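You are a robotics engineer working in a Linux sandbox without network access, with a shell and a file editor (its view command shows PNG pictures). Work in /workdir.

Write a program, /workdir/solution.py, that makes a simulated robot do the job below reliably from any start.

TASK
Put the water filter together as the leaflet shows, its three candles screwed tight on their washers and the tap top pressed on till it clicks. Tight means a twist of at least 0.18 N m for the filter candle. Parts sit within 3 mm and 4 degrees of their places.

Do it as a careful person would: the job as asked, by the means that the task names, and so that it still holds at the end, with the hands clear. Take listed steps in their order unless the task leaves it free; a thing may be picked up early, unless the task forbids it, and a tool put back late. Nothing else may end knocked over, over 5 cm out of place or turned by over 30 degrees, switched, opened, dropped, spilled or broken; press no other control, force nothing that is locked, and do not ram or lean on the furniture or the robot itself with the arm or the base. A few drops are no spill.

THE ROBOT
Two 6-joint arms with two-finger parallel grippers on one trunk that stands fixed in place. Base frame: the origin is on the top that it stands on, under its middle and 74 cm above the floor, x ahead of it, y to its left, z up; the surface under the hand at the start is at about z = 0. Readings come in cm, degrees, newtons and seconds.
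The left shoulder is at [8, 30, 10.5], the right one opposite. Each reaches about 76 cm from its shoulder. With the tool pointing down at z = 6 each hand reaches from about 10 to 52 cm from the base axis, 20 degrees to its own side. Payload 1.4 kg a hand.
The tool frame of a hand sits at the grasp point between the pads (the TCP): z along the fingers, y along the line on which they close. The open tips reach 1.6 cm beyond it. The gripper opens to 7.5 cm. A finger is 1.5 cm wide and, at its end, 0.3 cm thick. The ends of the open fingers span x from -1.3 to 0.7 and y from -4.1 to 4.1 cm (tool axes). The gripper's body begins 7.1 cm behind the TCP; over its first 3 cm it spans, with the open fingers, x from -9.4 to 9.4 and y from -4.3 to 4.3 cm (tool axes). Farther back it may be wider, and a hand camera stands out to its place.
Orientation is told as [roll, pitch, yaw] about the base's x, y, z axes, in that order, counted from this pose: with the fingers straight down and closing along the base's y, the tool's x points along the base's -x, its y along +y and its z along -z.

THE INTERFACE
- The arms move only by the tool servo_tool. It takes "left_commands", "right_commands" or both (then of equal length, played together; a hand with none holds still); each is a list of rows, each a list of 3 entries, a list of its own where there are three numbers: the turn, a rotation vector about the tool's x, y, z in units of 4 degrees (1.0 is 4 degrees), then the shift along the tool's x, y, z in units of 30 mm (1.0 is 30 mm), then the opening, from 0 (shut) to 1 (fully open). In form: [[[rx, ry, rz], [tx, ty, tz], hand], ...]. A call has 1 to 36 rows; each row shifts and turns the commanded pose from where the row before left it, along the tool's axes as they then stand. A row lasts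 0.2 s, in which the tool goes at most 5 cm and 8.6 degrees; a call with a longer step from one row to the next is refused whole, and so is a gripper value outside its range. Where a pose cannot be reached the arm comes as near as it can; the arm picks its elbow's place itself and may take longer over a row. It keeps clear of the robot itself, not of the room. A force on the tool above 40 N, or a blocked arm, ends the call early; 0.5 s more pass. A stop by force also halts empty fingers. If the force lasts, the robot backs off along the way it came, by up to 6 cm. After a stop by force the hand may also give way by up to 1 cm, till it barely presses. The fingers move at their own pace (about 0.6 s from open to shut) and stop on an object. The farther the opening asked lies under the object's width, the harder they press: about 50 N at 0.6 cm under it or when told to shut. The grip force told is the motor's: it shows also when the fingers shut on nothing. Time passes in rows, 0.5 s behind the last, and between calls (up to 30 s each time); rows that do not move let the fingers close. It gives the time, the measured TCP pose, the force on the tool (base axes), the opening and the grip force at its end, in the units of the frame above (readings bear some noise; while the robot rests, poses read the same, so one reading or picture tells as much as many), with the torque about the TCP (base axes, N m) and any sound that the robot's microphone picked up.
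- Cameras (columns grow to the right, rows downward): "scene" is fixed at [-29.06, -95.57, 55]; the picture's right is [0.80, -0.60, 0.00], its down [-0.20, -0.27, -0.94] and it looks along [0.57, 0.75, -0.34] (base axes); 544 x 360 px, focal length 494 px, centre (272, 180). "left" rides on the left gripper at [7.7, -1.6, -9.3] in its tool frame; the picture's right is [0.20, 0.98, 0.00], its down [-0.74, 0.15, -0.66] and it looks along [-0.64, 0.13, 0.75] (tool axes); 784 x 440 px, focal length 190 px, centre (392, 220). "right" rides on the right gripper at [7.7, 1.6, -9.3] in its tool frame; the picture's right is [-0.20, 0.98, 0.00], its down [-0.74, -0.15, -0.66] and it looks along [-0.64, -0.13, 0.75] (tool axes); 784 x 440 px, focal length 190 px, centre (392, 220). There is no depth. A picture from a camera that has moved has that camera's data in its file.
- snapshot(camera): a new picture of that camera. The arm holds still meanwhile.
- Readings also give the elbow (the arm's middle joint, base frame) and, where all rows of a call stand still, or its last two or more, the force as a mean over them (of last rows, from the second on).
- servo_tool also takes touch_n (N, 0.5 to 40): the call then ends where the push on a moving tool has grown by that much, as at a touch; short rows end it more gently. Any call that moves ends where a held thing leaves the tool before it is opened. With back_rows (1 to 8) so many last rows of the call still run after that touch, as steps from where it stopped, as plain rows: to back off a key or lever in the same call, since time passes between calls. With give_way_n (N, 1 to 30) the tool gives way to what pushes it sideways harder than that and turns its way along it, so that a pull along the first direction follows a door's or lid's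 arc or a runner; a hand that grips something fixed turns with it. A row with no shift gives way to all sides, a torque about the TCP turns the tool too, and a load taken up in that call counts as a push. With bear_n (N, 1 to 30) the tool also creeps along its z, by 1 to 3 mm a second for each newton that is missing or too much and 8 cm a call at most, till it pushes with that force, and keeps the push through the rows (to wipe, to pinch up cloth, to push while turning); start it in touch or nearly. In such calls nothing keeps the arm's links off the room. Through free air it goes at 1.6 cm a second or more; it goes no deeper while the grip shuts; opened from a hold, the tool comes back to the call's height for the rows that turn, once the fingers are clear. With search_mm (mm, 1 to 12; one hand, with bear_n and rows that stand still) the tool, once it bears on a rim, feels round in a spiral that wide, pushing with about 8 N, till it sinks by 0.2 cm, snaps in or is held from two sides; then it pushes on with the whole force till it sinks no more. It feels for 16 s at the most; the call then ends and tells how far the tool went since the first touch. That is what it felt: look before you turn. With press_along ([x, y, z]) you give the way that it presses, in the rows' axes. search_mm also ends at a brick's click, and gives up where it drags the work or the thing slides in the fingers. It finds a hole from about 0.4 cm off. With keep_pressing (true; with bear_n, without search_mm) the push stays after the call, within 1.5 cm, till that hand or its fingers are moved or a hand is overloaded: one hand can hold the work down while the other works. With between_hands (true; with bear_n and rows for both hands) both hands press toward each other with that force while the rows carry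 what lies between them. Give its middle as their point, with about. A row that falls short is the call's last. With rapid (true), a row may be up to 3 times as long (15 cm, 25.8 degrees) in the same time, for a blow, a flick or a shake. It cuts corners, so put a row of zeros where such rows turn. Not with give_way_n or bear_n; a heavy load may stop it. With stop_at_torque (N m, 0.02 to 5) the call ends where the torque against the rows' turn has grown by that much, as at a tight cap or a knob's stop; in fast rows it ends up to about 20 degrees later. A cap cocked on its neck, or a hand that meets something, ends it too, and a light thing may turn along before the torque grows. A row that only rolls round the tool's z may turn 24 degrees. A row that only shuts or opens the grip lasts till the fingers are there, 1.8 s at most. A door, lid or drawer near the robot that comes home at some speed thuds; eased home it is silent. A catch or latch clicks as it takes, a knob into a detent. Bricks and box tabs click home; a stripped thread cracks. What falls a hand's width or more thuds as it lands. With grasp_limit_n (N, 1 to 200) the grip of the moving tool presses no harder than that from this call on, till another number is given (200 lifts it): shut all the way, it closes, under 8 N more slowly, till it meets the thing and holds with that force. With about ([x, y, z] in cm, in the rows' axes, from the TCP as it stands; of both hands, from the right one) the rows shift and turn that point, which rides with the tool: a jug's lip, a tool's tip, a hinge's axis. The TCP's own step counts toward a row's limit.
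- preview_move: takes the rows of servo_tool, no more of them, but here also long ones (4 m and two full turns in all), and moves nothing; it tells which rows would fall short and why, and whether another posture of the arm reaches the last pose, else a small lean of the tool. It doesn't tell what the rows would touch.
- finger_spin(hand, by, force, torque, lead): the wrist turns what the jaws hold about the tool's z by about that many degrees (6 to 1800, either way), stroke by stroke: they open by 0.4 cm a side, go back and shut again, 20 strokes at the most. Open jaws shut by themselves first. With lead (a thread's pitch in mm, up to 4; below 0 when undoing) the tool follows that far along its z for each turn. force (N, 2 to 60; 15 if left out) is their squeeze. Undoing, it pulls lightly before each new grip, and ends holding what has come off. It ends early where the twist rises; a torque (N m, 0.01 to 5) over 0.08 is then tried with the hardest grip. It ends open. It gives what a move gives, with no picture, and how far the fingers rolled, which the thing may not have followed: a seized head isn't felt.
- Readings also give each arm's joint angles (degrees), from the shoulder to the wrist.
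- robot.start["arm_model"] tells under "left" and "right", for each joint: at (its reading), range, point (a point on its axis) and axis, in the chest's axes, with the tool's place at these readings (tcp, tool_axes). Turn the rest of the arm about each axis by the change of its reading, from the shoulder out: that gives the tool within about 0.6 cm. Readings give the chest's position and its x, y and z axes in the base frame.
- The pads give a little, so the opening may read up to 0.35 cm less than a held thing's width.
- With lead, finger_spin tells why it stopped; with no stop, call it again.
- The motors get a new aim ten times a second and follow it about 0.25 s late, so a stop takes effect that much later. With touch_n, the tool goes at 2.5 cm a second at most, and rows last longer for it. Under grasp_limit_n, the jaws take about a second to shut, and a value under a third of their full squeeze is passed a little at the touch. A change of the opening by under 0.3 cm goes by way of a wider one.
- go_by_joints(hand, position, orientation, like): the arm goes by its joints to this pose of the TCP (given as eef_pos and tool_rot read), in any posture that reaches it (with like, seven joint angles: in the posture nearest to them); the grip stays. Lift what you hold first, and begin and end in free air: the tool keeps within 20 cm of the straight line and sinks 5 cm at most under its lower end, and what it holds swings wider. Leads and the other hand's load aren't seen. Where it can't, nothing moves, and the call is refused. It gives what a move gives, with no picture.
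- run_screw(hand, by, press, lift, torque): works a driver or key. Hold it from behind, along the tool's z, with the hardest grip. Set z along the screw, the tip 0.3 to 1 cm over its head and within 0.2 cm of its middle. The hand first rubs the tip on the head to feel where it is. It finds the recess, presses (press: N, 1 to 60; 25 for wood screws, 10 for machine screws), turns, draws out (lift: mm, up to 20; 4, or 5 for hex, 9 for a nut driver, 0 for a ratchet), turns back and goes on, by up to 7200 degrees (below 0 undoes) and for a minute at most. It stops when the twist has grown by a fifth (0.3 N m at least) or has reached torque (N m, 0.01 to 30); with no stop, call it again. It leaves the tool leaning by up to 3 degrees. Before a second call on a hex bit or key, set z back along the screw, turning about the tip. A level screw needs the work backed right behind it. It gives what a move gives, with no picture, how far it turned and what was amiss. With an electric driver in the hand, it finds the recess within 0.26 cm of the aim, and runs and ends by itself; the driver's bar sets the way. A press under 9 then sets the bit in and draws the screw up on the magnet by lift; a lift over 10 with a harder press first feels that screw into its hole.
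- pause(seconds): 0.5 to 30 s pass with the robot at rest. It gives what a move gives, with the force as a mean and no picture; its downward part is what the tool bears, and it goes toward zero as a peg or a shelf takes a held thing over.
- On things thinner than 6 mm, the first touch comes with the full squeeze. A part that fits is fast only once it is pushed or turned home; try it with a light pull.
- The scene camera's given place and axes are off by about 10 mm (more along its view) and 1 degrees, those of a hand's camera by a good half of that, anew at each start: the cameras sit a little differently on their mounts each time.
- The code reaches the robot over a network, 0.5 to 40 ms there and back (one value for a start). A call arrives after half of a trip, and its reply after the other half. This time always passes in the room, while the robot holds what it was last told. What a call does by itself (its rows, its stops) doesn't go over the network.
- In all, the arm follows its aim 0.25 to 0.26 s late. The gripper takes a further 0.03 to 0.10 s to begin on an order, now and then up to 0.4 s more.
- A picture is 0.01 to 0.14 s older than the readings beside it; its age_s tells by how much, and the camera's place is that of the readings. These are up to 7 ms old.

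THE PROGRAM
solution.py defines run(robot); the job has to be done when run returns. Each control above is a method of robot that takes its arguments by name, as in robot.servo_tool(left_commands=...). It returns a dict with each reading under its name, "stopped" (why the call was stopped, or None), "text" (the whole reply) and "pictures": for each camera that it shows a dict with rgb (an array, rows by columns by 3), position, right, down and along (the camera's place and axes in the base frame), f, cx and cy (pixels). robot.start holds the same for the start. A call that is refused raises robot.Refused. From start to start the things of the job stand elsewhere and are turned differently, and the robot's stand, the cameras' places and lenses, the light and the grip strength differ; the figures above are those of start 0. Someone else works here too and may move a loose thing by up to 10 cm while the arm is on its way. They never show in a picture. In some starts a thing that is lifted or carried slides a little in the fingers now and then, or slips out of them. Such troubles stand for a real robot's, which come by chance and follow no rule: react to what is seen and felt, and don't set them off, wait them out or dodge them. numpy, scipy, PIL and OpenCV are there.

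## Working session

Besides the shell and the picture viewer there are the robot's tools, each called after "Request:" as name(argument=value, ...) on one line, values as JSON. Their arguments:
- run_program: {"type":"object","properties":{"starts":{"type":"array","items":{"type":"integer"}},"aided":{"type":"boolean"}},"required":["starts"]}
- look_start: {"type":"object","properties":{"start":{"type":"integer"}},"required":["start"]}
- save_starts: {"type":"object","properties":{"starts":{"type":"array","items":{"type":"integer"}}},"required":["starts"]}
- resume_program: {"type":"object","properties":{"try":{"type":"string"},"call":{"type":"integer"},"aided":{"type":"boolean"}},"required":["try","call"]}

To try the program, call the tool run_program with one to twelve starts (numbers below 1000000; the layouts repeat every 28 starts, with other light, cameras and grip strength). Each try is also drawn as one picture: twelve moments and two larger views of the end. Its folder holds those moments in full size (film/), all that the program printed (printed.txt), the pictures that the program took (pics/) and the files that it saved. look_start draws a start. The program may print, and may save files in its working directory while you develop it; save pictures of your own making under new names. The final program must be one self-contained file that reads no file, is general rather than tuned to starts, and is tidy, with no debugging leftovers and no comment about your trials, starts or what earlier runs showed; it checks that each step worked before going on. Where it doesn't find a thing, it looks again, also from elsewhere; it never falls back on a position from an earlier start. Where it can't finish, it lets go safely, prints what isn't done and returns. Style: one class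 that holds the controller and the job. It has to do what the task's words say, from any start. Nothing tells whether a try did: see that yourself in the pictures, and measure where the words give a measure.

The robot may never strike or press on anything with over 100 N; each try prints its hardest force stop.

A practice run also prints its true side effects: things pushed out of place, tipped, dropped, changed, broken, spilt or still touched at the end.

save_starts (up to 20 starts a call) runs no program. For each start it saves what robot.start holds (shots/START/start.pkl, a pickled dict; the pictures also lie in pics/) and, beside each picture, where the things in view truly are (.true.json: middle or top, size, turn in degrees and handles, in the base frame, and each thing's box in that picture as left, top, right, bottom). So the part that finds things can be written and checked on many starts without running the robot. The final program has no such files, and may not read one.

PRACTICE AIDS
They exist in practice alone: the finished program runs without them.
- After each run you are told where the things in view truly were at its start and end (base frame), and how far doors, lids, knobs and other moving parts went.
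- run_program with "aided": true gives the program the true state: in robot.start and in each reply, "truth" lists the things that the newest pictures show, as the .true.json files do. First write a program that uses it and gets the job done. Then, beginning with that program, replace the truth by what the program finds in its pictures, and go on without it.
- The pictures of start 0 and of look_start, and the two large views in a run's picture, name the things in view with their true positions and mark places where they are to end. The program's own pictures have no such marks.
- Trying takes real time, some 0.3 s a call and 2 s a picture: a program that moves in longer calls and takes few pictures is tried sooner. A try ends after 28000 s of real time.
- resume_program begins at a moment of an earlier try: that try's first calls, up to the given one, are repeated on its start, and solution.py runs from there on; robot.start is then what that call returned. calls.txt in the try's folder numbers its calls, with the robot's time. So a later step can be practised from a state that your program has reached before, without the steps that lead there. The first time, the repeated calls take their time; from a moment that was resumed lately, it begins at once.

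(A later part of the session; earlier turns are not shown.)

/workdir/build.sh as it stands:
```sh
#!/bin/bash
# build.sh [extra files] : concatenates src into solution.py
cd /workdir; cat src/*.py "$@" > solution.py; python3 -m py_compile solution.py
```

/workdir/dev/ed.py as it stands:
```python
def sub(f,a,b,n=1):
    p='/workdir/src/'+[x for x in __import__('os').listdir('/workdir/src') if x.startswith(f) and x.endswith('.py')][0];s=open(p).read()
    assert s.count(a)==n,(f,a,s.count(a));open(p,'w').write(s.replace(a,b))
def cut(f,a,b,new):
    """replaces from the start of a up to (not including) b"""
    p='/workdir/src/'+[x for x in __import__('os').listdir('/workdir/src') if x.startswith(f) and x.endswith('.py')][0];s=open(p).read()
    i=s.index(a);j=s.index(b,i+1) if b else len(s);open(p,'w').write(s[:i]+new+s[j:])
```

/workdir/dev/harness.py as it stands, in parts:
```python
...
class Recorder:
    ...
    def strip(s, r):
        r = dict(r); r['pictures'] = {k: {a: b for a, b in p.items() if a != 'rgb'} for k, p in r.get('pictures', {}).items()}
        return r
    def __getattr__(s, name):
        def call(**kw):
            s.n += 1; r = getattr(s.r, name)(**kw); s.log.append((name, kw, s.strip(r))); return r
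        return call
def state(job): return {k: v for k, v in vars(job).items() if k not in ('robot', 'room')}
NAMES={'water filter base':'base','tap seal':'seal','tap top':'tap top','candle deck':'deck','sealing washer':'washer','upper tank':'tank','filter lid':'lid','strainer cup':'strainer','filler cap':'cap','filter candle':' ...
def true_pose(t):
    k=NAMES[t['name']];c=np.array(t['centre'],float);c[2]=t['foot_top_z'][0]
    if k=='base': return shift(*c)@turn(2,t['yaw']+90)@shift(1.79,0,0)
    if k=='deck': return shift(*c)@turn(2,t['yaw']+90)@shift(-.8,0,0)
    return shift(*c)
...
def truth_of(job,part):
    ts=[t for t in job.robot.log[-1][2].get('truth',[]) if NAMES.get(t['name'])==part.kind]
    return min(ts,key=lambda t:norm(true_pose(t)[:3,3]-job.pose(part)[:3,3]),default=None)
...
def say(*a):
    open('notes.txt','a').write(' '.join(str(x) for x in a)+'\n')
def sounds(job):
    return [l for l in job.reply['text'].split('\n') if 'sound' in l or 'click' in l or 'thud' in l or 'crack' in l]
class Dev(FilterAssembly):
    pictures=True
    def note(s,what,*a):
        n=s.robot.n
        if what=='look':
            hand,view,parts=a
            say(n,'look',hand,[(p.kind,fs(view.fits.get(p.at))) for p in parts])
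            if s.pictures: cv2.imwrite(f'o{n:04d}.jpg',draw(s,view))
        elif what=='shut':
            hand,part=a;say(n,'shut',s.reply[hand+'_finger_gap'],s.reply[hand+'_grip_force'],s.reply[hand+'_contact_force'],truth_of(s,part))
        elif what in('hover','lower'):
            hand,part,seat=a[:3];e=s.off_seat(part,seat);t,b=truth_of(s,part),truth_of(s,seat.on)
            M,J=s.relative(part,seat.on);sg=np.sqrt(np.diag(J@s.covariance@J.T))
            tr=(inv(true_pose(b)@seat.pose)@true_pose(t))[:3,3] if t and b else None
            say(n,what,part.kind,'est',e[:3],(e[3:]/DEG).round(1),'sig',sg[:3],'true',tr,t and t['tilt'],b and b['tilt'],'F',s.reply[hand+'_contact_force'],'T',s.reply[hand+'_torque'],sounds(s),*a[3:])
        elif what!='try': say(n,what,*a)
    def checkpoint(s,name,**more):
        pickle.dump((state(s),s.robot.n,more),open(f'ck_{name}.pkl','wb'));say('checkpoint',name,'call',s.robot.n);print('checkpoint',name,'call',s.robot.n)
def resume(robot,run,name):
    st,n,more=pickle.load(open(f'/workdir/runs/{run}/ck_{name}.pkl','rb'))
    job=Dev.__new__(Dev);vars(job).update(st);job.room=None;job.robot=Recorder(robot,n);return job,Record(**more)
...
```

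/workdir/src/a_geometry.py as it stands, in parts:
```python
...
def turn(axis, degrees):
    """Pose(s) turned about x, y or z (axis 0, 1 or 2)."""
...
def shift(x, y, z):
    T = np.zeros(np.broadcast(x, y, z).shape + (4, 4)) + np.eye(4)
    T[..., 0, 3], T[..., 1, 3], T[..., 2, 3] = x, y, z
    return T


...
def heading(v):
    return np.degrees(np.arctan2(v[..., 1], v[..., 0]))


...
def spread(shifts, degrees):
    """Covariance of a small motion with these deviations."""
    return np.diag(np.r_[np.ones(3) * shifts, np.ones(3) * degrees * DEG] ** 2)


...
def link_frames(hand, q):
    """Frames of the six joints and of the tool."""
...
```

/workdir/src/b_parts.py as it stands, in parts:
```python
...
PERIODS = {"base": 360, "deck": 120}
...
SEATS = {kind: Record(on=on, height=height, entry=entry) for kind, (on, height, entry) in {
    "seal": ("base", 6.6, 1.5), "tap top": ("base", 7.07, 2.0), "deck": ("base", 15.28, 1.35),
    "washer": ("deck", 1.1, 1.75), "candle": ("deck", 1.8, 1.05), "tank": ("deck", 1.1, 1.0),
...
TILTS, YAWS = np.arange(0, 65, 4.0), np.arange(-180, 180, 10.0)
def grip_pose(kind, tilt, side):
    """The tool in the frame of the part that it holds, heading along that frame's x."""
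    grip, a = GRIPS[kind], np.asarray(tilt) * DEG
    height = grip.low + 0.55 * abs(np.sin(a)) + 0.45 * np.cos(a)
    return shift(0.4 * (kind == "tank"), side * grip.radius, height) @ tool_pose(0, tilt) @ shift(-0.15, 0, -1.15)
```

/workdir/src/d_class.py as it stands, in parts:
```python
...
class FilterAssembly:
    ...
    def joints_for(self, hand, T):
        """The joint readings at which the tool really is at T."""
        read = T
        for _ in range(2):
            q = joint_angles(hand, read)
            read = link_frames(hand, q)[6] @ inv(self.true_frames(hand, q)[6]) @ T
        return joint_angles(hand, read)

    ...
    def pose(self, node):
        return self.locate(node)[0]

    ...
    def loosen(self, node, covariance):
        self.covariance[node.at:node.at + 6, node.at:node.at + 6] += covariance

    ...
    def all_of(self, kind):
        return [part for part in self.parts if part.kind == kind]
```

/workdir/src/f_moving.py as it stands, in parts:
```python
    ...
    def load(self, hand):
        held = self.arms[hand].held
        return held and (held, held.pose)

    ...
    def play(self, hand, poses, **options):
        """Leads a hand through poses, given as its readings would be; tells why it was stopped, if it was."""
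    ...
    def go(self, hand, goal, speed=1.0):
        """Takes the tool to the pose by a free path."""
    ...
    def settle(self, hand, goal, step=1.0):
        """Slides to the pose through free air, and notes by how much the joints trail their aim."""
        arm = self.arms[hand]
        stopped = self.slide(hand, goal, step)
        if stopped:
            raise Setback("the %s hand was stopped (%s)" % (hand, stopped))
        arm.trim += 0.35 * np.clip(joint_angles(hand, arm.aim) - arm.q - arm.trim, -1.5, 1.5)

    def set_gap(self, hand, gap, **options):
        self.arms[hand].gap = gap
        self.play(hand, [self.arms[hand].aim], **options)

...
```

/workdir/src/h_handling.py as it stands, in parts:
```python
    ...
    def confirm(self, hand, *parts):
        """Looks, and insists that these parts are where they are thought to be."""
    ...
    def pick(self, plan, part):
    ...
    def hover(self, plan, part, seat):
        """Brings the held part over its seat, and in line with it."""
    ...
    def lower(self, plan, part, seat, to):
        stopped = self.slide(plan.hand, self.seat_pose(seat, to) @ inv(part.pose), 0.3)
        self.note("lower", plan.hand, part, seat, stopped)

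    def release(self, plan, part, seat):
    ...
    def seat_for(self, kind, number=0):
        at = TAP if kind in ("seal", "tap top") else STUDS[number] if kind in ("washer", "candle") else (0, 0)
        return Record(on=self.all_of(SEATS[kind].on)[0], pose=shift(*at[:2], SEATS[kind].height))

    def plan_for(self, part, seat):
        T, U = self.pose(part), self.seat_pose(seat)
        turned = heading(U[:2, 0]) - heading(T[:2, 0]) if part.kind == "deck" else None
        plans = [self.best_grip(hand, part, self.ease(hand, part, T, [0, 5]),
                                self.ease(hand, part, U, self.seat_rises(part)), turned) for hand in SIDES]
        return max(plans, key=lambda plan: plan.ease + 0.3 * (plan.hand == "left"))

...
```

View /workdir/v/a.png

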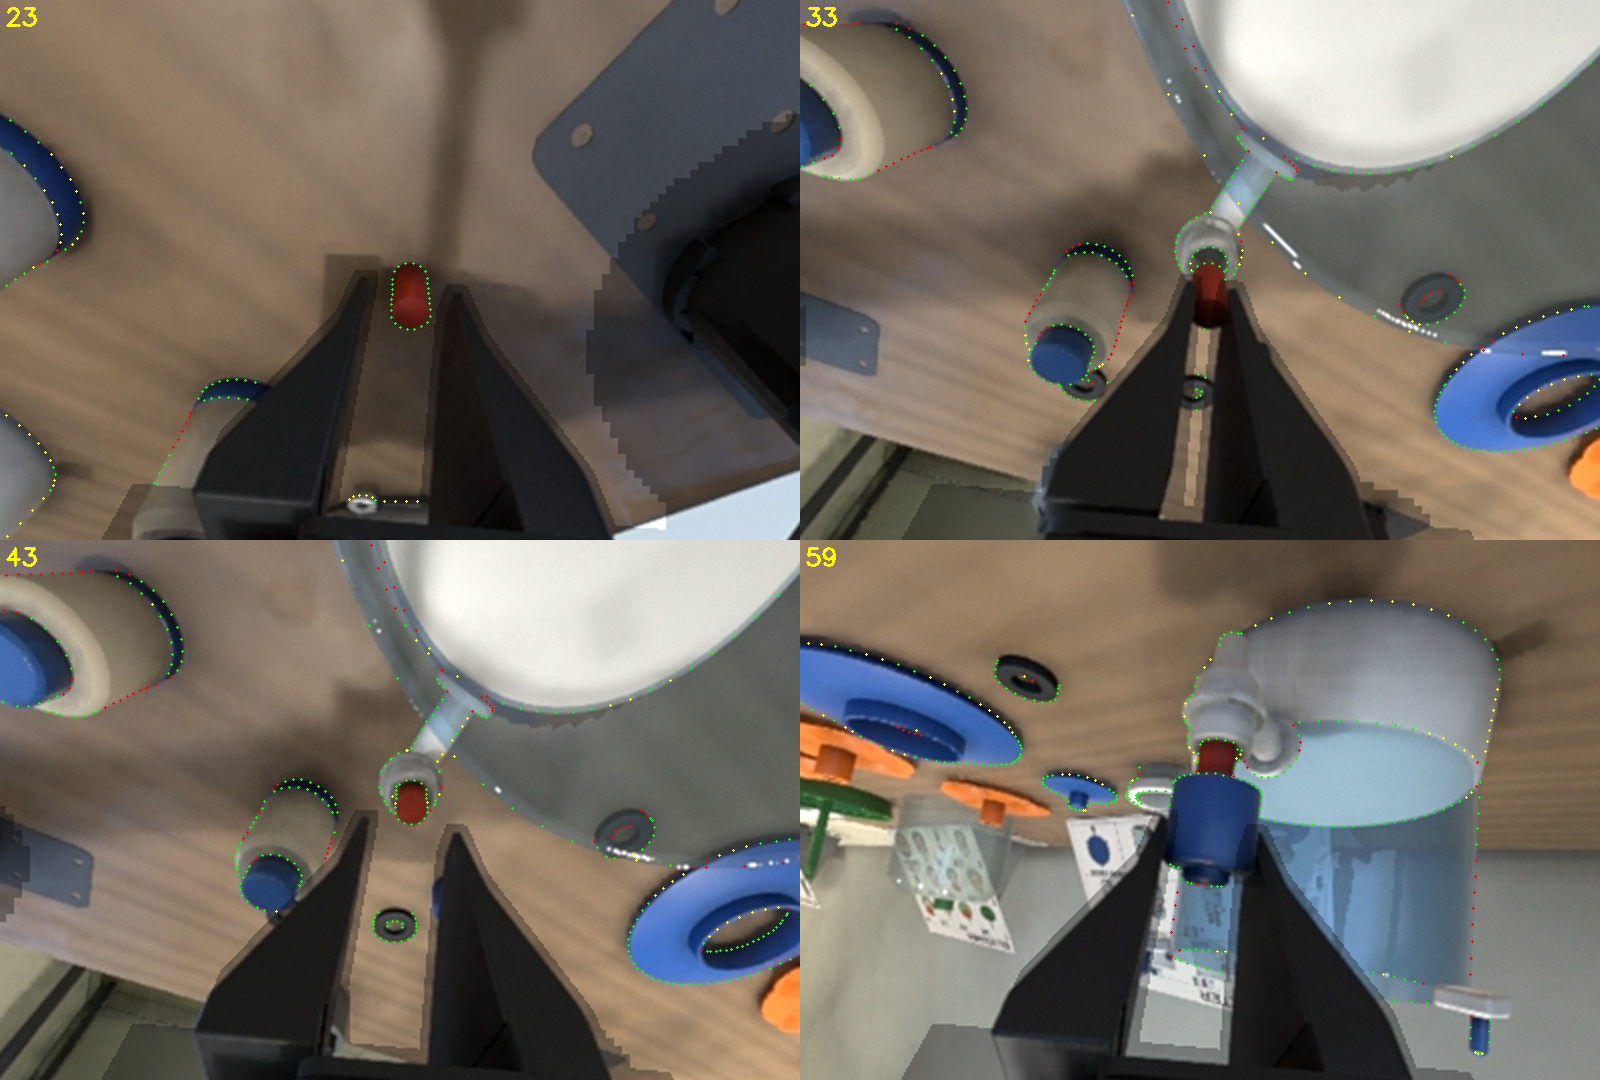

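```bash
cd /workdir && cd dev && python3 - <<'E'
from ed import *
sub('b_','"seal": ("base", 6.6, 1.5), "tap top": ("base", 7.07, 2.0)','"seal": ("base", 6.8, 1.3), "tap top": ("base", 7.07, 2.25)')
E
cd ..; cat > dev/x5.py <<'E'
@guarded
def run(robot,box):
    job,m=resume(robot,'010_start0','hover_tap');box.append(job);plan,part,seat=m.plan,m.part,m.seat
    for to in (1.6,1.1,.7,.4,.1,-.2,-.5,-.9,-1.3,-1.8,-2.3,-2.8,-3.4,-4):
        job.lower(plan,part,seat,to)
        if sounds(job) or truth_of(job,seat.on)['tilt']>2: break
    say(job.reply['text'])
    job.release(plan,part,seat);job.confirm(plan.hand,part);say(truth_of(job,part))
E
./build.sh dev/harness.py dev/x5.py
```

```text
(no output)
```

Request:
resume_program(try="010_start0", call=60, aided=true)

```text
start 0: the program ran to its end; ended at 93 s after 19 calls; force stops 0; side effects: none; picture: runs/011_start0/film.png
truly, at the start (base frame, cm): water filter base middle [39.7, 5.0, 8.8], turned -90.0 degrees; tap seal middle [14.9, 20.3, 1.3], turned -97.0 degrees; candle deck middle [33.4, 37.1, 2.1], turned 26.0 degrees; sealing washer middle [31.2, -11.0, 0.4], turned 179.0 degrees; sealing washer middle [11.5, 5.6, 0.4], turned 3.0 degrees; sealing washer middle [15.1, -2.4, 0.4], turned -176.0 degrees; upper tank middle [58.7, 30.9, 5.6], turned -97.0 degrees; filter lid middle [30.5, -25.5, 1.4], turned -90.0 degrees; strainer cup middle [47.4, -11.7, 1.4], turned 20.0 degrees; filler cap middle [46.6, -24.1, 1.5], turned -148.0 degrees; filter candle middle [26.1, 19.4, 4.2], turned -81.0 degrees; filter candle middle [21.0, 8.3, 4.2], turned -37.0 degrees; filter candle middle [12.6, -11.6, 4.2], turned 104.0 degrees; idli mould middle [46.5, -42.3, 2.1], turned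 -110.0 degrees; idli mould middle [30.0, -43.3, 2.1], turned -55.0 degrees; water filter leaflet middle [66.9, -19.4, 13.3], turned -89.0 degrees
truly, at the end (base frame, cm): water filter base middle [39.7, 5.0, 8.8], turned -90.0 degrees; candle deck middle [33.4, 37.1, 2.1], turned 26.0 degrees; sealing washer middle [31.2, -11.0, 0.4], turned 179.0 degrees; upper tank middle [58.7, 30.9, 5.6], turned -97.0 degrees; filter lid middle [30.5, -25.5, 1.4], turned -90.0 degrees; strainer cup middle [47.4, -11.7, 1.4], turned 20.0 degrees; filler cap middle [46.6, -24.1, 1.5], turned -148.0 degrees; tap top middle [29.3, 4.9, 8.7], turned -169.0 degrees; filter candle middle [26.1, 19.4, 4.2], turned -81.0 degrees; filter candle middle [21.0, 8.3, 4.2], turned -37.0 degrees; filter candle middle [12.6, -11.6, 4.2], turned 104.0 degrees; idli mould middle [30.0, -43.3, 2.1], turned -55.0 degrees; idli mould middle [27.9, -59.0, 2.1], turned -90.0 degrees; idli mould middle [46.5, -42.3, 2.1], turned -110.0 degrees
checkpoint end call 79
```

```bash
cd /workdir && cat $(ls -d runs/* | tail -1)/notes.txt | cut -c1-260
```

```text
61 lower tap top est [-0.09  0.08  1.49] [-0.   0.2 -0.3] sig [0.06 0.07 0.06] true None None 0 F [0.1, 0.4, -0.7] T [-0.01, -0.02, 0.01] [] None
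62 lower tap top est [-0.03 -0.01  1.16] [-0.1  0.1 -0.2] sig [0.06 0.08 0.06] true None None 0 F [-0.3, 0.4, 0.3] T [-0.01, -0.01, -0.02] [] None
63 lower tap top est [-0.01  0.01  0.83] [-0.2  0.  -0.1] sig [0.07 0.08 0.07] true None None 0 F [-1.2, -0.1, 0.3] T [0.0, 0.01, 0.0] [] None
64 lower tap top est [-0.04  0.01  0.61] [-0.1  0.  -0.1] sig [0.07 0.08 0.07] true None None 0 F [0.1, 0.4, 1.2] T [0.05, 0.04, -0.03] [] None
65 lower tap top est [-0.    0.02  0.29] [-0.2  0.1 -0.1] sig [0.07 0.08 0.08] true None None 0 F [0.0, -0.2, 0.3] T [-0.01, 0.01, 0.02] [] None
66 lower tap top est [ 0.02 -0.03  0.06] [-0.3  0.  -0.1] sig [0.07 0.09 0.08] true None None 0 F [-0.6, 0.3, 1.8] T [0.02, 0.02, 0.03] [] None
67 lower tap top est [-0.02  0.02 -0.07] [-0.3  0.  -0.2] sig [0.07 0.09 0.08] true None None 0 F [-1.9, -0.2, 3.8] T [0.26, -0.1, 0.03] [] None
68 lower tap top est [ 0.02  0.02 -0.08] [-0.3 -0.1 -0.4] sig [0.08 0.09 0.08] true None None 0 F [-2.8, 0.9, 6.4] T [0.28, -0.06, 0.03] [] None
69 lower tap top est [ 0.02 -0.   -0.1 ] [-1.  -0.2 -0.3] sig [0.08 0.09 0.09] true None None 0 F [-4.5, 2.7, 7.7] T [0.17, 0.08, 0.02] [] None
70 lower tap top est [ 0.03 -0.03 -0.12] [-1.1 -0.3 -0.3] sig [0.08 0.09 0.09] true None None 0 F [-5.0, 4.3, 10.8] T [0.22, 0.11, 0.06] [] None
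71 lower tap top est [ 0.03 -0.05 -0.15] [-1.7 -0.5 -0.3] sig [0.07 0.09 0.09] true None None 0 F [-5.3, 6.5, 12.2] T [0.23, 0.1, -0.01] [] None
72 lower tap top est [ 0.05 -0.08 -0.35] [-2.2 -0.6 -0.2] sig [0.07 0.09 0.09] true None None 0 F [-8.6, 7.9, 16.5] T [0.26, 0.19, 0.0] [] None
73 lower tap top est [ 0.06 -0.09 -0.54] [-2.7 -0.8 -0.2] sig [0.08 0.09 0.09] true None None 0 F [-12.0, 10.5, 21.0] T [0.34, 0.11, 0.06] [] None
74 lower tap top est [ 0.05 -0.12 -0.57] [-2.8 -0.8 -0.3] sig [0.08 0.1  0.09] true None None 0 F [-12.8, 12.2, 21.3] T [0.28, 0.05, 0.03] [] None
time_s: 89.0
left_eef_pos: [28.9, 4.97, 9.62]
left_tool_rot: [-4.1, -47.0, -36.2]
left_contact_force: [-12.8, 12.2, 21.3]
left_torque: [0.28, 0.05, 0.03]
left_finger_gap: 2.92
left_grip_force: 49.9
left_joint angles: [49.0, -15.3, 0.0, 134.6, 13.7, 95.2, 8.7]
left_elbow: [2.52, 33.73, 36.07]
right_eef_pos: [19.15, -34.88, 33.82]
right_tool_rot: [6.1, -66.6, -28.0]
right_contact_force: [-1.1, -0.3, 0.4]
right_torque: [0.0, 0.04, 0.01]
right_finger_gap: 7.49
right_grip_force: 0.0
right_joint angles: [-13.6, -54.4, 0.0, 99.7, 68.2, 97.1, 5.7]
right_elbow: [-12.67, -25.39, 25.8]
left joints allow a turn about the tool's z of: [130.0, -110.0]
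chest position: [-0.02, 0.01, 10.5]
chest axes: [[1.0, 0.0, 0.0002], [0.0, 1.0, 0.0], [-0.0002, 0.0, 1.0]]
79 look left [('tap top', 'n31 sh0.84 col0.96 sur1 ok')]
{'name': 'tap top', 'centre': [29.3, 4.9, 8.7], 'size': [3.1, 3.1, 3.2], 'yaw': -169.0, 'tilt': 0, 'foot_top_z': [7.1, 10.3]}
checkpoint end call 79
```

```bash
cd /workdir && python3 - <<'E'
import pickle
L=pickle.load(open('runs/011_start0/log.pkl','rb'))
base=set(L[1][2])
for n,(name,kw,r) in enumerate(L):
    print(n+60,name,{k:r[k] for k in r if k not in base and k!='taken'},[l for l in r['text'].split('\n') if l.split(':')[0] not in r][:2],[(t['centre'],t['tilt']) for t in r.get('truth',[]) if t['name'] in('tap top','water filter base')])
E
cat runs/011_start0/calls.txt | tail -22; cat runs/011_start0/printed.txt
```

```text
60 start {'arm_model': {'left': {'at': [0.35, 25.67, 0.0, 75.82, 79.75, 89.81, 0.38], 'range': [[-148.0, 173.0], [-88.0, 118.0], [0.0, 0.0], [2.0, 175.0], [-88.0, 88.0], [2.0, 178.0], [-118.0, 118.0]], 'point': [[6.0, 30.0, -4.09], [8.0, 29.99, 0.0], [8.0, 29.99, 0.0], [19.44, 29.92, 23.8], [44.64, 29.76, 24.8], [48.43, 29.74, 17.31], [44.4, 29.75, 13.87]], 'axis': [[0.0, 0.0, -1.0], [0.0061, 1.0, 0.0], [0.0, 0.0, 0.0], [0.0061, 1.0, 0.0], [0.0061, 1.0, 0.0], [0.9997, -0.0061, -0.0217], [0.0217, 0.0031, 0.9998]], 'slides': [False, False, False, False, False, False, False], 'tcp': [39.72, 29.71, 0.87], 'tool_axes': [[-0.9998, -0.0006, 0.0217], [-0.0007, 1.0, -0.0031], [-0.0217, -0.0031, -0.9998]]}, 'right': {'at': [0.36, 26.41, 0.0, 73.31, 81.86, 89.82, 0.41], 'range': [[-148.0, 173.0], [-88.0, 118.0], [0.0, 0.0], [2.0, 175.0], [-88.0, 88.0], [2.0, 178.0], [-118.0, 118.0]], 'point': [[6.0, -30.0, -4.09], [8.0, -29.98, 0.0], [8.0, -29.98, 0.0], [19.74, -29.91, 23.65], [44.91, -29.75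, 25.42], [48.65, -29.73, 17.91], [44.6, -29.75, 14.5]], 'axis': [[0.0, 0.0, 1.0], [-0.0063, 1.0, 0.0], [0.0, 0.0, 0.0], [-0.0063, 1.0, 0.0], [-0.0063, 1.0, 0.0], [-0.9996, -0.0063, 0.0278], [-0.0278, 0.003, -0.9996]], 'slides': [False, False, False, False, False, False, False], 'tcp': [39.84, -29.7, 1.52], 'tool_axes': [[-0.9996, 0.0009, 0.0278], [0.0009, 1.0, 0.003], [-0.0278, 0.003, -0.9996]]}}} [] [([39.7, 5.0, 8.8], 0)]
61 servo_tool {} [] [([39.7, 5.0, 8.8], 0)]
62 servo_tool {} [] [([39.7, 5.0, 8.8], 0)]
63 servo_tool {} [] [([39.7, 5.0, 8.8], 0)]
64 servo_tool {} [] [([39.7, 5.0, 8.8], 0)]
65 servo_tool {} [] [([39.7, 5.0, 8.8], 0)]
66 servo_tool {} [] [([39.7, 5.0, 8.8], 0)]
67 servo_tool {'heard': 'snap'} [] [([39.7, 5.0, 8.8], 0)]
68 servo_tool {} [] [([39.7, 5.0, 8.8], 0)]
69 servo_tool {} [] [([39.7, 5.0, 8.8], 0)]
70 servo_tool {} [] [([39.7, 5.0, 8.8], 0)]
71 servo_tool {} [] [([39.7, 5.0, 8.8], 0)]
72 servo_tool {} [] [([39.7, 5.0, 8.8], 0)]
73 servo_tool {} [] [([39.7, 5.0, 8.8], 0)]
74 servo_tool {} [] [([39.7, 5.0, 8.8], 0)]
75 servo_tool {} [] [([39.7, 5.0, 8.8], 0)]
76 servo_tool {'left_mean force': [-0.41, -0.02, 0.69], 'right_mean force': [-0.07, 0.36, -0.01]} [] [([39.7, 5.0, 8.8], 0)]
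77 servo_tool {} [] [([39.7, 5.0, 8.8], 0)]
78 snapshot {} [] [([39.7, 5.0, 8.8], 0), ([29.3, 4.9, 8.7], 0)]
79 snapshot {} [] [([39.7, 5.0, 8.8], 0), ([29.3, 4.9, 8.7], 0)]
58 75.8 s servo_tool
59 75.8 s snapshot
60 76.7 s servo_tool
61 77.8 s servo_tool
62 78.7 s servo_tool
63 79.7 s servo_tool
64 80.4 s servo_tool
65 81.1 s servo_tool
66 81.8 s servo_tool
67 82.6 s servo_tool
68 83.5 s servo_tool
69 84.4 s servo_tool
70 85.3 s servo_tool
71 86.2 s servo_tool
72 87.2 s servo_tool
73 88.1 s servo_tool
74 89.0 s servo_tool
75 90.3 s servo_tool
76 91.3 s servo_tool
77 92.6 s servo_tool
78 92.6 s snapshot
79 92.8 s snapshot
checkpoint end call 79
```

```bash
cd /workdir && ls v; ls runs/011_start0/film; python3 - <<'E'
import pickle,cv2,numpy as np
L=pickle.load(open('runs/005_start0/log.pkl','rb'))
for i,l in enumerate(L): print(i,l['tag'],end=' | ')
E
```

```text
a.png
b.png
c.png
scenes0.jpg
scenes1.jpg
scenes2.jpg
00_0s.png
01_7s.png
02_21s.png
03_27s.png
04_39s.png
05_47s.png
06_58s.png
07_65s.png
08_77s.png
09_82s.png
10_93s.png
11_93s.png
0 deck | 1 deck | 2 deck | 3 deck | 4 tank | 5 tank | 6 up | 7 base | 8 base | 9 base | 10 base | 11 tap | 12 tap | 13 tap | 14 up | 15 cand | 16 seal | 17 up | 18 up | 19 lid | 20 lid | 21 up | 22 cap | 23 cap | 24 up | 25 strainer | 26 up | 27 washer | 28 washer | 29 up | 30 cand | 31 tap | 32 tap | 33 up | 34 hand | 35 hand | 
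```

```bash
cd /workdir && python3 - <<'E'
s=open('dev/harness.py').read()
s=s.replace("return [l for l in job.reply['text'].split('\\n') if 'sound' in l or 'click' in l or 'thud' in l or 'crack' in l]","return job.reply.get('heard','')")
s=s.replace("s.log.append((name, kw, s.strip(r))); return r","s.log.append((name, kw, s.strip(r)))\n            if r.get('heard') or r['stopped']: say(s.n,name,'HEARD',r.get('heard'),'STOPPED',r['stopped'])\n            return r")
open('dev/harness.py','w').write(s)
E
cat > dev/x5.py <<'E'
@guarded
def run(robot,box):
    job,m=resume(robot,'011_start0','end');box.append(job)
    for kind,k in (('deck',0),('washer',0),('washer',1),('washer',2),('candle',0)):
        part=[p for p in job.all_of(kind) if p.parent is None][0];seat=job.seat_for(kind,k);plan=job.plan_for(part,seat);say(kind,plan.hand,plan.ease,plan.tilt,plan.pick_yaw,plan.place_yaw)
        job.pick(plan,part);job.hover(plan,part,seat);job.checkpoint('hover_'+kind[:3],plan=plan,part=part,seat=seat)
        for to in (.8,.3,0,-.3): job.lower(plan,part,seat,to)
        if kind=='candle': break
        job.release(plan,part,seat);job.confirm(plan.hand,part);say(truth_of(job,part))
E
./build.sh dev/harness.py dev/x5.py; cat > dev/n.sh <<'E'
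#!/bin/bash
cd /workdir; cat ${1:+runs/$1}${1:-$(ls -d runs/* | tail -1)}/notes.txt 2>/dev/null | cut -c1-230 | sed "s/'name': //; s/'size': [^]]*\], //"
E
cat > dev/n.sh <<'E'
#!/bin/bash
cd /workdir; d=$(ls -d runs/* | tail -1); [ -n "$1" ] && d=runs/$1
cat $d/notes.txt | sed "s/'name': //; s/'size': [^]]*\], //; s/  */ /g" | cut -c1-230
E
chmod +x dev/n.sh
```

```text
(no output)
```

Request:
resume_program(try="011_start0", call=79, aided=true)

```text
start 0: the program ran to its end; ended at 226 s after 139 calls; force stops 0; side effects: wf candle0 is still touched; picture: runs/012_start0/film.png
truly, at the start (base frame, cm): water filter base middle [39.7, 5.0, 8.8], turned -90.0 degrees; tap seal middle [14.9, 20.3, 1.3], turned -97.0 degrees; candle deck middle [33.4, 37.1, 2.1], turned 26.0 degrees; sealing washer middle [31.2, -11.0, 0.4], turned 179.0 degrees; sealing washer middle [11.5, 5.6, 0.4], turned 3.0 degrees; sealing washer middle [15.1, -2.4, 0.4], turned -176.0 degrees; upper tank middle [58.7, 30.9, 5.6], turned -97.0 degrees; filter lid middle [30.5, -25.5, 1.4], turned -90.0 degrees; strainer cup middle [47.4, -11.7, 1.4], turned 20.0 degrees; filler cap middle [46.6, -24.1, 1.5], turned -148.0 degrees; filter candle middle [26.1, 19.4, 4.2], turned -81.0 degrees; filter candle middle [21.0, 8.3, 4.2], turned -37.0 degrees; filter candle middle [12.6, -11.6, 4.2], turned 104.0 degrees; idli mould middle [46.5, -42.3, 2.1], turned -110.0 degrees; idli mould middle [30.0, -43.3, 2.1], turned -55.0 degrees; water filter leaflet middle [66.9, -19.4, 13.3], turned -89.0 degrees
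truly, at the end (base frame, cm): water filter base middle [39.7, 5.0, 8.8], turned -90.0 degrees; candle deck middle [41.1, 5.7, 17.4], turned 30.0 degrees; sealing washer middle [43.6, 8.6, 16.8], turned -161.0 degrees; sealing washer middle [37.3, 5.0, 16.8], turned 43.0 degrees; sealing washer middle [43.6, 1.4, 16.8], turned -146.0 degrees; upper tank middle [58.7, 30.9, 5.6], turned -97.0 degrees; filter lid middle [30.5, -25.5, 1.4], turned -90.0 degrees; strainer cup middle [47.4, -11.7, 1.4], turned 20.0 degrees; filler cap middle [46.6, -24.1, 1.5], turned -148.0 degrees; tap top middle [29.3, 4.9, 8.7], turned -169.0 degrees; filter candle middle [37.3, 4.9, 22.0], turned -95.0 degrees; filter candle middle [21.0, 8.3, 4.2], turned -37.0 degrees; filter candle middle [12.6, -11.6, 4.2], turned 104.0 degrees; idli mould middle [30.0, -43.3, 2.1], turned -55.0 degrees; idli mould middle [27.9, -59.0, 2.1], turned -90.0 degrees; water filter leaflet middle [66.9, -19.4, 13.3], turned -89.0 degrees
checkpoint hover_dec call 99
checkpoint hover_was call 127
checkpoint hover_was call 158
checkpoint hover_was call 185
checkpoint hover_can call 214
checkpoint end call 218
```

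```bash
cd /workdir && dev/n.sh
```

```text
deck left 1.6440248424063182 24.0 -20.0 -20.0
81 look left [('deck', 'n174 sh0.83 col0.90 sur1 ok')]
83 look left [('deck', 'n178 sh0.82 col0.93 sur0 ok')]
85 look left [('deck', 'n176 sh0.86 col0.78 sur1 ok')]
87 shut 1.3 50.2 [0.6, 0.5, -0.7] {'candle deck', 'centre': [33.4, 37.1, 2.1], 'yaw': 26.0, 'tilt': 0, 'foot_top_z': [0.0, 4.2]}
89 look left [('deck', 'n190 sh0.72 col0.90 sur1 ok')]
91 look left [('deck', 'n177 sh0.83 col0.95 sur1 ok'), ('base', 'n22 sh0.64 col0.71 sur1 ok')]
93 look left [('deck', 'n175 sh0.81 col0.94 sur0 ok'), ('base', 'n28 sh0.79 col0.80 sur4 ok')]
95 look left [('deck', 'n177 sh0.83 col0.96 sur0 ok'), ('base', 'n27 sh0.63 col0.80 sur1 ok')]
95 hover deck est [-0. 0.2 1.44] [ 0.4 0.6 -0.1] sig [0.03 0.03 0.03] true [0.01 0.21 1.22] 1 0 F [1.3, -1.4, -0.4] T [-0.04, -0.02, -0.02] 
96 hover deck est [-0.01 0.19 1.41] [ 0.4 0.7 -0.1] sig [0.03 0.03 0.03] true [0.01 0.21 1.22] 1 0 F [-0.1, 0.1, -2.6] T [-0.02, 0.0, 0.02] 
97 hover deck est [-0.01 0.17 1.44] [0.4 0.6 0.2] sig [0.04 0.04 0.04] true [0.01 0.21 1.32] 1 0 F [0.2, -0.7, -1.3] T [-0.03, -0.02, -0.03] 
98 hover deck est [0.02 0.15 1.75] [0.2 0.3 0.1] sig [0.05 0.05 0.05] true [0.01 0.21 1.72] 1 0 F [-0.4, 1.4, -2.5] T [-0.01, 0.0, -0.01] 
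checkpoint hover_dec call 99
100 lower deck est [-0.03 0.03 0.63] [0.2 0.1 0.1] sig [0.07 0.07 0.07] true [-0.09 0.11 0.52] 1 0 F [3.6, -2.5, 0.5] T [0.04, 0.0, 0.04] None
101 lower deck est [-0. 0.05 0.17] [0.2 0. 0.2] sig [0.07 0.07 0.07] true [-0.09 0.11 0.12] 0 0 F [0.9, -0.8, -0.5] T [-0.04, 0.01, -0.01] None
102 lower deck est [ 0.05 -0. 0.05] [ 0.1 -0.1 0.1] sig [0.07 0.07 0.07] true [0.01 0.01 0.02] 0 0 F [1.7, 0.2, -0.8] T [0.03, -0.01, 0.01] None
103 lower deck est [ 0.11 -0.06 0.05] [-0.2 -0.3 0.1] sig [0.07 0.07 0.07] true [0.01 0.01 0.02] 0 0 F [0.1, -0.7, 0.1] T [0.11, 0.09, 0.01] None
108 look left [('deck', 'n132 sh0.77 col0.98 sur2 ok')]
{'candle deck', 'centre': [41.1, 5.7, 17.4], 'yaw': 30.0, 'tilt': 0, 'foot_top_z': [15.3, 19.5]}
washer left 1.7607257412641764 20.0 -80.0 -40.0
110 look left [('washer', 'n31 sh1.00 col0.97 sur2 ok')]
112 look left [('washer', 'n33 sh1.00 col0.88 sur1 ok')]
114 look left [('washer', 'n34 sh0.88 col0.89 sur0 ok')]
118 shut 3.53 50.1 [-0.3, 1.9, 1.8] {'sealing washer', 'centre': [11.6, 5.6, 0.4], 'yaw': 3.0, 'tilt': 0, 'foot_top_z': [0.0, 0.8]}
120 look left [('washer', 'n43 sh1.00 col0.89 sur3 ok')]
122 look left [('washer', 'n49 sh0.96 col0.91 sur2 ok'), ('deck', 'n106 sh0.80 col0.96 sur2 ok')]
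124 look left [('washer', 'n49 sh1.00 col0.92 sur2 ok'), ('deck', 'n105 sh0.79 col0.97 sur1 ok')]
126 look left [('washer', 'n49 sh0.98 col0.92 sur1 ok'), ('deck', 'n109 sh0.81 col0.96 sur2 ok')]
126 hover washer est [-0.14 -0. 2.13] [ 0.2 -0.2 -0.2] sig [0.03 0.05 0.04] true [ 7.22 -1.13 2.1 ] 2 0 F [-0.2, -0.7, 0.1] T [0.01, 0.0, 0.02] 
127 hover washer est [-0.02 0.01 2.13] [ 0.1 -0.2 -0.2] sig [0.04 0.05 0.05] true [ 7.16 -1.25 2.1 ] 2 0 F [-0.8, -0.4, -0.8] T [0.01, -0.01, 0.01] 
checkpoint hover_was call 127
128 lower washer est [ 0.03 -0. 0.78] [ 0.1 0. -0. ] sig [0.06 0.07 0.06] true [ 7.16 -1.25 0.8 ] 2 0 F [-1.8, 0.6, -1.7] T [0.01, 0.0, 0.01] None
129 lower washer est [ 0.06 -0.03 0.07] [ 0.3 0.1 -0. ] sig [0.06 0.07 0.07] true [ 7.07 -1.29 -0. ] 3 0 F [1.7, -1.5, -0.3] T [-0.02, 0.02, -0.01] None
130 lower washer est [ 0.07 -0.03 -0. ] [ 0.1 0. -0. ] sig [0.06 0.07 0.07] true [ 7.07 -1.29 -0. ] 2 0 F [0.1, -0.7, 1.1] T [-0.02, 0.01, -0.02] None
131 lower washer est [ 0.05 -0.04 -0.02] [-0.1 -0. -0.1] sig [0.07 0.07 0.07] true [ 7.07 -1.29 -0. ] 2 0 F [-0.2, -0.1, 2.2] T [0.03, 0.01, 0.0] None
136 look left [('washer', 'n18 sh0.94 col0.99 sur1 ok')]
{'sealing washer', 'centre': [37.4, 5.0, 16.8], 'yaw': 43.0, 'tilt': 0, 'foot_top_z': [16.4, 17.2]}
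washer left 1.6682130524340477 28.0 -70.0 -40.0
138 look left [('washer', 'n30 sh1.00 col0.97 sur1 ok')]
140 look left [('washer', 'n34 sh0.97 col0.89 sur0 ok')]
142 look left [('washer', 'n34 sh0.88 col0.79 sur0 ok')]
146 shut 3.42 50.2 [-0.6, 0.3, 3.2] {'sealing washer', 'centre': [15.2, -2.4, 0.4], 'yaw': -176.0, 'tilt': 1, 'foot_top_z': [0.0, 0.9]}
148 look left [('washer', 'n45 sh1.00 col0.84 sur2 ok')]
150 look left [('washer', 'n40 sh1.00 col0.92 sur1 ok'), ('deck', 'n107 sh0.90 col0.99 sur4 ok')]
152 look left [('washer', 'n44 sh1.00 col0.92 sur0 ok'), ('deck', 'n113 sh0.82 col1.00 sur2 ok')]
154 look left [('washer', 'n44 sh1.00 col0.90 sur1 ok'), ('deck', 'n110 sh0.85 col0.97 sur1 ok')]
154 hover washer est [-0.07 -0.11 1.93] [ 0.3 0. -0.1] sig [0.03 0.05 0.04] true [-3.64 6.49 1.9 ] 2 0 F [2.9, -1.6, 1.3] T [0.01, -0.01, -0.01] 
155 hover washer est [-0.05 -0.1 1.88] [ 0.4 0.2 -0.2] sig [0.03 0.05 0.04] true [-3.64 6.49 1.9 ] 2 0 F [-0.8, -0.1, -0.1] T [0.01, 0.0, 0.02] 
156 hover washer est [-0.08 -0.07 1.98] [ 0.3 0.1 -0.2] sig [0.04 0.05 0.05] true [-3.59 6.41 2. ] 2 0 F [0.8, 0.1, -0.4] T [0.01, -0.01, 0.0] 
157 hover washer est [-0.13 0.02 2.23] [-0.2 -0.2 -0.2] sig [0.05 0.06 0.06] true [-3.51 6.46 2.2 ] 1 0 F [1.2, -0.7, 0.9] T [0.01, 0.02, -0.04] 
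checkpoint hover_was call 158
159 lower washer est [ 0.02 -0.05 0.98] [ 0.1 -0.1 -0.1] sig [0.07 0.07 0.07] true [-3.68 6.36 0.9 ] 1 0 F [3.5, -1.8, 1.8] T [0.03, -0.01, 0.03] None
160 lower washer est [-0.04 -0.06 0.41] [ 0.2 -0. -0. ] sig [0.07 0.07 0.08] true [-3.68 6.36 0.4 ] 1 0 F [-0.1, 0.3, 0.2] T [-0.01, 0.02, 0.02] None
161 lower washer est [-0.02 -0.02 0.25] [ 0.2 -0.1 -0.1] sig [0.07 0.07 0.08] true [-3.68 6.36 0.2 ] 1 0 F [0.6, 0.0, 0.4] T [0.02, -0.01, 0.04] None
162 lower washer est [-0.02 -0. 0.02] [-0.2 -0.2 -0.1] sig [0.08 0.08 0.08] true [-3.68 6.36 -0. ] 1 0 F [1.3, -0.6, 1.5] T [0.01, 0.02, -0.03] None
167 look left [('washer', 'n15 sh1.00 col0.97 sur1 ok')]
{'sealing washer', 'centre': [43.6, 1.4, 16.8], 'yaw': -147.0, 'tilt': 0, 'foot_top_z': [16.4, 17.2]}
washer left 1.5588780171865317 32.0 -60.0 -40.0
169 look left [('washer', 'n30 sh0.90 col0.91 sur4 ok')]
171 look left [('washer', 'n34 sh0.82 col0.82 sur0 ok')]
173 look left [('washer', 'n32 sh0.88 col0.77 sur0 ok')]
177 shut 3.55 50.0 [0.5, 0.1, 1.3] {'sealing washer', 'centre': [31.4, -11.0, 0.4], 'yaw': 179.0, 'tilt': 1, 'foot_top_z': [0.0, 0.9]}
179 look left [('washer', 'n41 sh1.00 col0.86 sur3 ok')]
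181 look left [('washer', 'n42 sh1.00 col0.93 sur1 ok'), ('deck', 'n103 sh0.87 col0.96 sur2 ok')]
183 look left [('washer', 'n42 sh0.95 col0.89 sur1 ok'), ('deck', 'n102 sh0.85 col0.96 sur2 ok')]
185 look left [('washer', 'n43 sh0.98 col0.91 sur1 ok'), ('deck', 'n103 sh0.81 col0.95 sur2 ok')]
185 hover washer est [ 0.07 -0.01 2.15] [ 0.1 0.1 -0. ] sig [0.04 0.05 0.03] true [-2.52 -6.8 2.2 ] 1 0 F [-1.7, 0.8, -1.0] T [0.0, -0.02, -0.01] 
checkpoint hover_was call 185
186 lower washer est [ 0.02 -0.05 0.81] [-0.1 -0.1 -0.1] sig [0.06 0.06 0.06] true [-2.46 -6.88 0.8 ] 1 0 F [0.8, -1.6, -0.1] T [0.0, -0.03, 0.03] None
187 lower washer est [-0.03 -0.05 0.27] [ 0. 0. -0.1] sig [0.06 0.07 0.06] true [-2.52 -6.8 0.3 ] 1 0 F [0.4, 0.3, 0.0] T [0.0, -0.01, 0.01] None
188 lower washer est [ 0.01 -0.03 0.04] [-0.1 -0.1 -0.1] sig [0.07 0.07 0.07] true [-2.46 -6.88 0.1 ] 1 0 F [0.4, -0.5, -0.3] T [-0.02, 0.0, -0.01] None
189 lower washer est [-0.01 -0.02 -0.02] [-0.3 -0.3 -0. ] sig [0.07 0.07 0.07] true [-2.46 -6.88 -0. ] 1 0 F [0.8, -0.4, 2.5] T [0.0, 0.04, -0.03] None
194 look left [('washer', 'n22 sh1.00 col1.00 sur17 ok')]
{'sealing washer', 'centre': [43.6, 8.7, 16.8], 'yaw': -161.0, 'tilt': 0, 'foot_top_z': [16.4, 17.2]}
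candle left 1.734155824979935 32.0 -30.0 -40.0
196 look left [('candle', 'n100 sh0.94 col0.92 sur1 ok')]
198 look left [('candle', 'n111 sh0.99 col0.92 sur1 ok')]
200 look left [('candle', 'n122 sh0.91 col0.85 sur1 ok')]
202 shut 2.71 50.4 [0.8, -0.1, 1.5] {'filter candle', 'centre': [26.3, 19.5, 4.3], 'yaw': -84.0, 'tilt': 3, 'foot_top_z': [0.0, 8.7]}
204 look left [('candle', 'n102 sh0.85 col0.88 sur5 ok')]
206 look left [('candle', 'n102 sh0.52 col0.91 sur0 BAD'), ('deck', 'n63 sh0.73 col0.93 sur5 ok')]
208 look left [('candle', 'n100 sh0.50 col0.91 sur1 BAD'), ('deck', 'n62 sh0.81 col0.93 sur3 ok')]
210 look left [('candle', 'n100 sh0.48 col0.91 sur1 BAD'), ('deck', 'n65 sh0.77 col0.93 sur1 ok')]
210 hover candle est [-0.14 0.15 1.13] [0.6 1. 0.3] sig [0.06 0.04 0.04] true [5.56 4.68 1.1 ] 1 0 F [0.8, 0.0, 0.9] T [0.01, 0.01, 0.03] 
211 hover candle est [-0.06 0.15 1.15] [ 0.6 0.7 -0.1] sig [0.07 0.05 0.05] true [5.47 4.72 1.2 ] 1 0 F [0.5, -0.9, -2.0] T [0.02, 0.03, -0.05] 
212 hover candle est [-0.06 0.15 1.29] [ 0.4 0.3 -0. ] sig [0.08 0.06 0.06] true [5.56 4.68 1.4 ] 0 0 F [0.2, -0.5, -0.3] T [0.01, 0.02, -0.02] 
213 hover candle est [-0.05 0.14 1.3 ] [ 0.4 0.3 -0. ] sig [0.08 0.06 0.06] true [5.56 4.68 1.4 ] 0 0 F [-1.3, 0.3, -2.1] T [-0.03, -0.02, 0.04] 
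checkpoint hover_can call 214
215 lower candle est [0.08 0. 0.71] [-0.1 -0. -0.2] sig [0.09 0.07 0.07] true [5.47 4.72 0.7 ] 0 0 F [0.5, -0.2, -0.8] T [0.13, -0.08, -0.01] None
216 lower candle est [0.13 0.01 0.63] [-0.1 -0.5 0. ] sig [0.09 0.08 0.07] true [5.56 4.68 0.7 ] 0 0 F [2.1, -2.0, 3.3] T [0.27, 0.08, 0.0] None
217 lower candle est [ 0.2 -0.02 0.61] [-0.4 -1. -0.1] sig [0.09 0.08 0.08] true [5.56 4.68 0.7 ] 0 0 F [1.2, -1.2, 2.4] T [0.34, -0.03, 0.04] None
218 lower candle est [ 0.3 -0.02 0.6 ] [-0.6 -1.6 0.1] sig [0.09 0.08 0.08] true [5.47 4.72 0.7 ] 0 0 F [2.0, -1.1, 3.7] T [0.36, 0.02, 0.03] None
checkpoint end call 218
```

```bash
cd /workdir && python3 - <<'E'
s=open('dev/harness.py').read()
s=s.replace("tr=(inv(true_pose(b)@seat.pose)@true_pose(t))[:3,3] if t and b else None","""tr=None
            if t and b:
                U=min([true_pose(b)@turn(2,a) for a in (0,120,240)],key=lambda U:norm(U[:2,0]-s.pose(seat.on)[:2,0])) if seat.on.kind in PERIODS else shift(*true_pose(b)[:3,3])@turn(2,heading(s.pose(seat.on)[:2,0]))
                tr=(inv(U@seat.pose)@true_pose(t))[:3,3]""")
open('dev/harness.py','w').write(s)
E
cat > src/i_screwing.py <<'E'

    # ------------------------------------------------------------ screwing

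    def best_stroke(self, hand, candle):
        """The grip and the two yaws between which the hand can turn a candle farthest."""
        ease, best = self.ease(hand, candle, self.pose(candle), [0.2])[0], None
        for row, tilt in zip(ease, TILTS):
            for first in range(len(YAWS)):
                for count in range(3, 14):
                    span = np.roll(row, -first)[:count]
                    worth = min(span.min() - 1.0, 0) * 100 + 10 * count + 5 * span.mean()
                    if best is None or worth > best.worth:
                        best = Record(worth=worth, hand=hand, tilt=tilt, grip=grip_pose("candle", tilt, 1),
                                      end=YAWS[first], start=YAWS[first] + 10 * (count - 1))
        return best

    def arc(self, hand, centre, grip, start, end, sink=0.0, pace=7.5):
        """Readings that swing the hand round the vertical through the centre, from one yaw to another."""
        share = np.linspace(0, 1, int(abs(end - start) / pace) + 2)[1:]
        tools = shift(*centre) @ shift(0, 0, -sink * share) @ turn(2, start + share * (end - start)) @ grip
        return link_frames(hand, self.joints_for(hand, tools) + self.arms[hand].trim)[6]
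E
cat > dev/x5.py <<'E'
def tr(job,part):
    t=truth_of(job,part);b=truth_of(job,job.all_of('base')[0]);r=job.reply
    return (t['centre'],t['foot_top_z'][0],t['yaw'],t['tilt'],'base',b and (b['centre'][:2],b['yaw'],b['tilt']),'F',r['left_contact_force'],'T',r['left_torque'])
@guarded
def run(robot,box):
    job,m=resume(robot,'012_start0','end');box.append(job);hand='left';arm=job.arms[hand];part=arm.held;seat=job.seat_for('candle',0)
    say(tr(job,part))
    seat.pose=shift(*seat.pose[:3,3])@shift(0,0,.7)
    job.release(Record(hand=hand),part,seat);say(tr(job,part))
    st=job.best_stroke(hand,part);say(st.tilt,st.start,st.end,st.worth)
    tool=lambda up:shift(*job.pose(part)[:3,3]+[0,0,up])@turn(2,st.start)@st.grip
    job.go(hand,tool(0)@shift(0,0,-3));job.confirm(hand,part);job.settle(hand,tool(0));job.confirm(hand,part);job.settle(hand,tool(0))
    job.checkpoint('ready',part=part,st=st)
    for k in range(5):
        c=job.pose(part)[:3,3]
        job.set_gap(hand,0,grasp_limit_n=20);say('shut',tr(job,part),job.reply['left_grip_force'])
        for a,b in ((st.start,(st.start+st.end)/2),((st.start+st.end)/2,st.end)):
            job.play(hand,job.arc(hand,c-[0,0,.15],st.grip,a,b),stop_at_torque=.3);say(k,'turn',b,tr(job,part))
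        job.set_gap(hand,4.2);job.confirm(hand,part)
        job.play(hand,job.arc(hand,c,st.grip,st.end,st.start));job.loosen(part,spread([0,0,.1],0));job.confirm(hand,part);job.settle(hand,tool(0));say(part.pose[:3,3])
E
./build.sh dev/harness.py dev/x5.py
```

```text
(no output)
```

Request:
resume_program(try="012_start0", call=218, aided=true)

```text
start 0: the program ran to its end; ended at 299 s after 49 calls; force stops 0; side effects: none; picture: runs/013_start0/film.png
truly, at the start (base frame, cm): water filter base middle [39.7, 5.0, 8.8], turned -90.0 degrees; tap seal middle [14.9, 20.3, 1.3], turned -97.0 degrees; candle deck middle [33.4, 37.1, 2.1], turned 26.0 degrees; sealing washer middle [31.2, -11.0, 0.4], turned 179.0 degrees; sealing washer middle [11.5, 5.6, 0.4], turned 3.0 degrees; sealing washer middle [15.1, -2.4, 0.4], turned -176.0 degrees; upper tank middle [58.7, 30.9, 5.6], turned -97.0 degrees; filter lid middle [30.5, -25.5, 1.4], turned -90.0 degrees; strainer cup middle [47.4, -11.7, 1.4], turned 20.0 degrees; filler cap middle [46.6, -24.1, 1.5], turned -148.0 degrees; filter candle middle [26.1, 19.4, 4.2], turned -81.0 degrees; filter candle middle [21.0, 8.3, 4.2], turned -37.0 degrees; filter candle middle [12.6, -11.6, 4.2], turned 104.0 degrees; idli mould middle [46.5, -42.3, 2.1], turned -110.0 degrees; idli mould middle [30.0, -43.3, 2.1], turned -55.0 degrees; water filter leaflet middle [66.9, -19.4, 13.3], turned -89.0 degrees
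truly, at the end (base frame, cm): water filter base middle [39.7, 5.0, 8.8], turned -90.0 degrees; candle deck middle [41.1, 5.7, 17.4], turned 30.0 degrees; sealing washer middle [37.3, 4.9, 16.8], turned 43.0 degrees; sealing washer middle [43.6, 1.3, 16.8], turned -146.0 degrees; upper tank middle [58.7, 30.9, 5.6], turned -97.0 degrees; filter lid middle [30.5, -25.5, 1.4], turned -90.0 degrees; strainer cup middle [47.4, -11.7, 1.4], turned 20.0 degrees; filler cap middle [46.6, -24.1, 1.5], turned -148.0 degrees; tap top middle [29.3, 4.9, 8.7], turned -169.0 degrees; filter candle middle [37.3, 4.9, 21.7], turned 27.0 degrees; filter candle middle [21.0, 8.3, 4.2], turned -37.0 degrees; filter candle middle [12.6, -11.6, 4.2], turned 104.0 degrees; idli mould middle [30.0, -43.3, 2.1], turned -55.0 degrees; idli mould middle [27.9, -59.0, 2.1], turned -90.0 degrees; water filter leaflet middle [66.9, -19.4, 13.3], turned -89.0 degrees; idli mould middle [46.5, -42.3, 2.1], turned -110.0 degrees
checkpoint ready call 227
checkpoint end call 267
```

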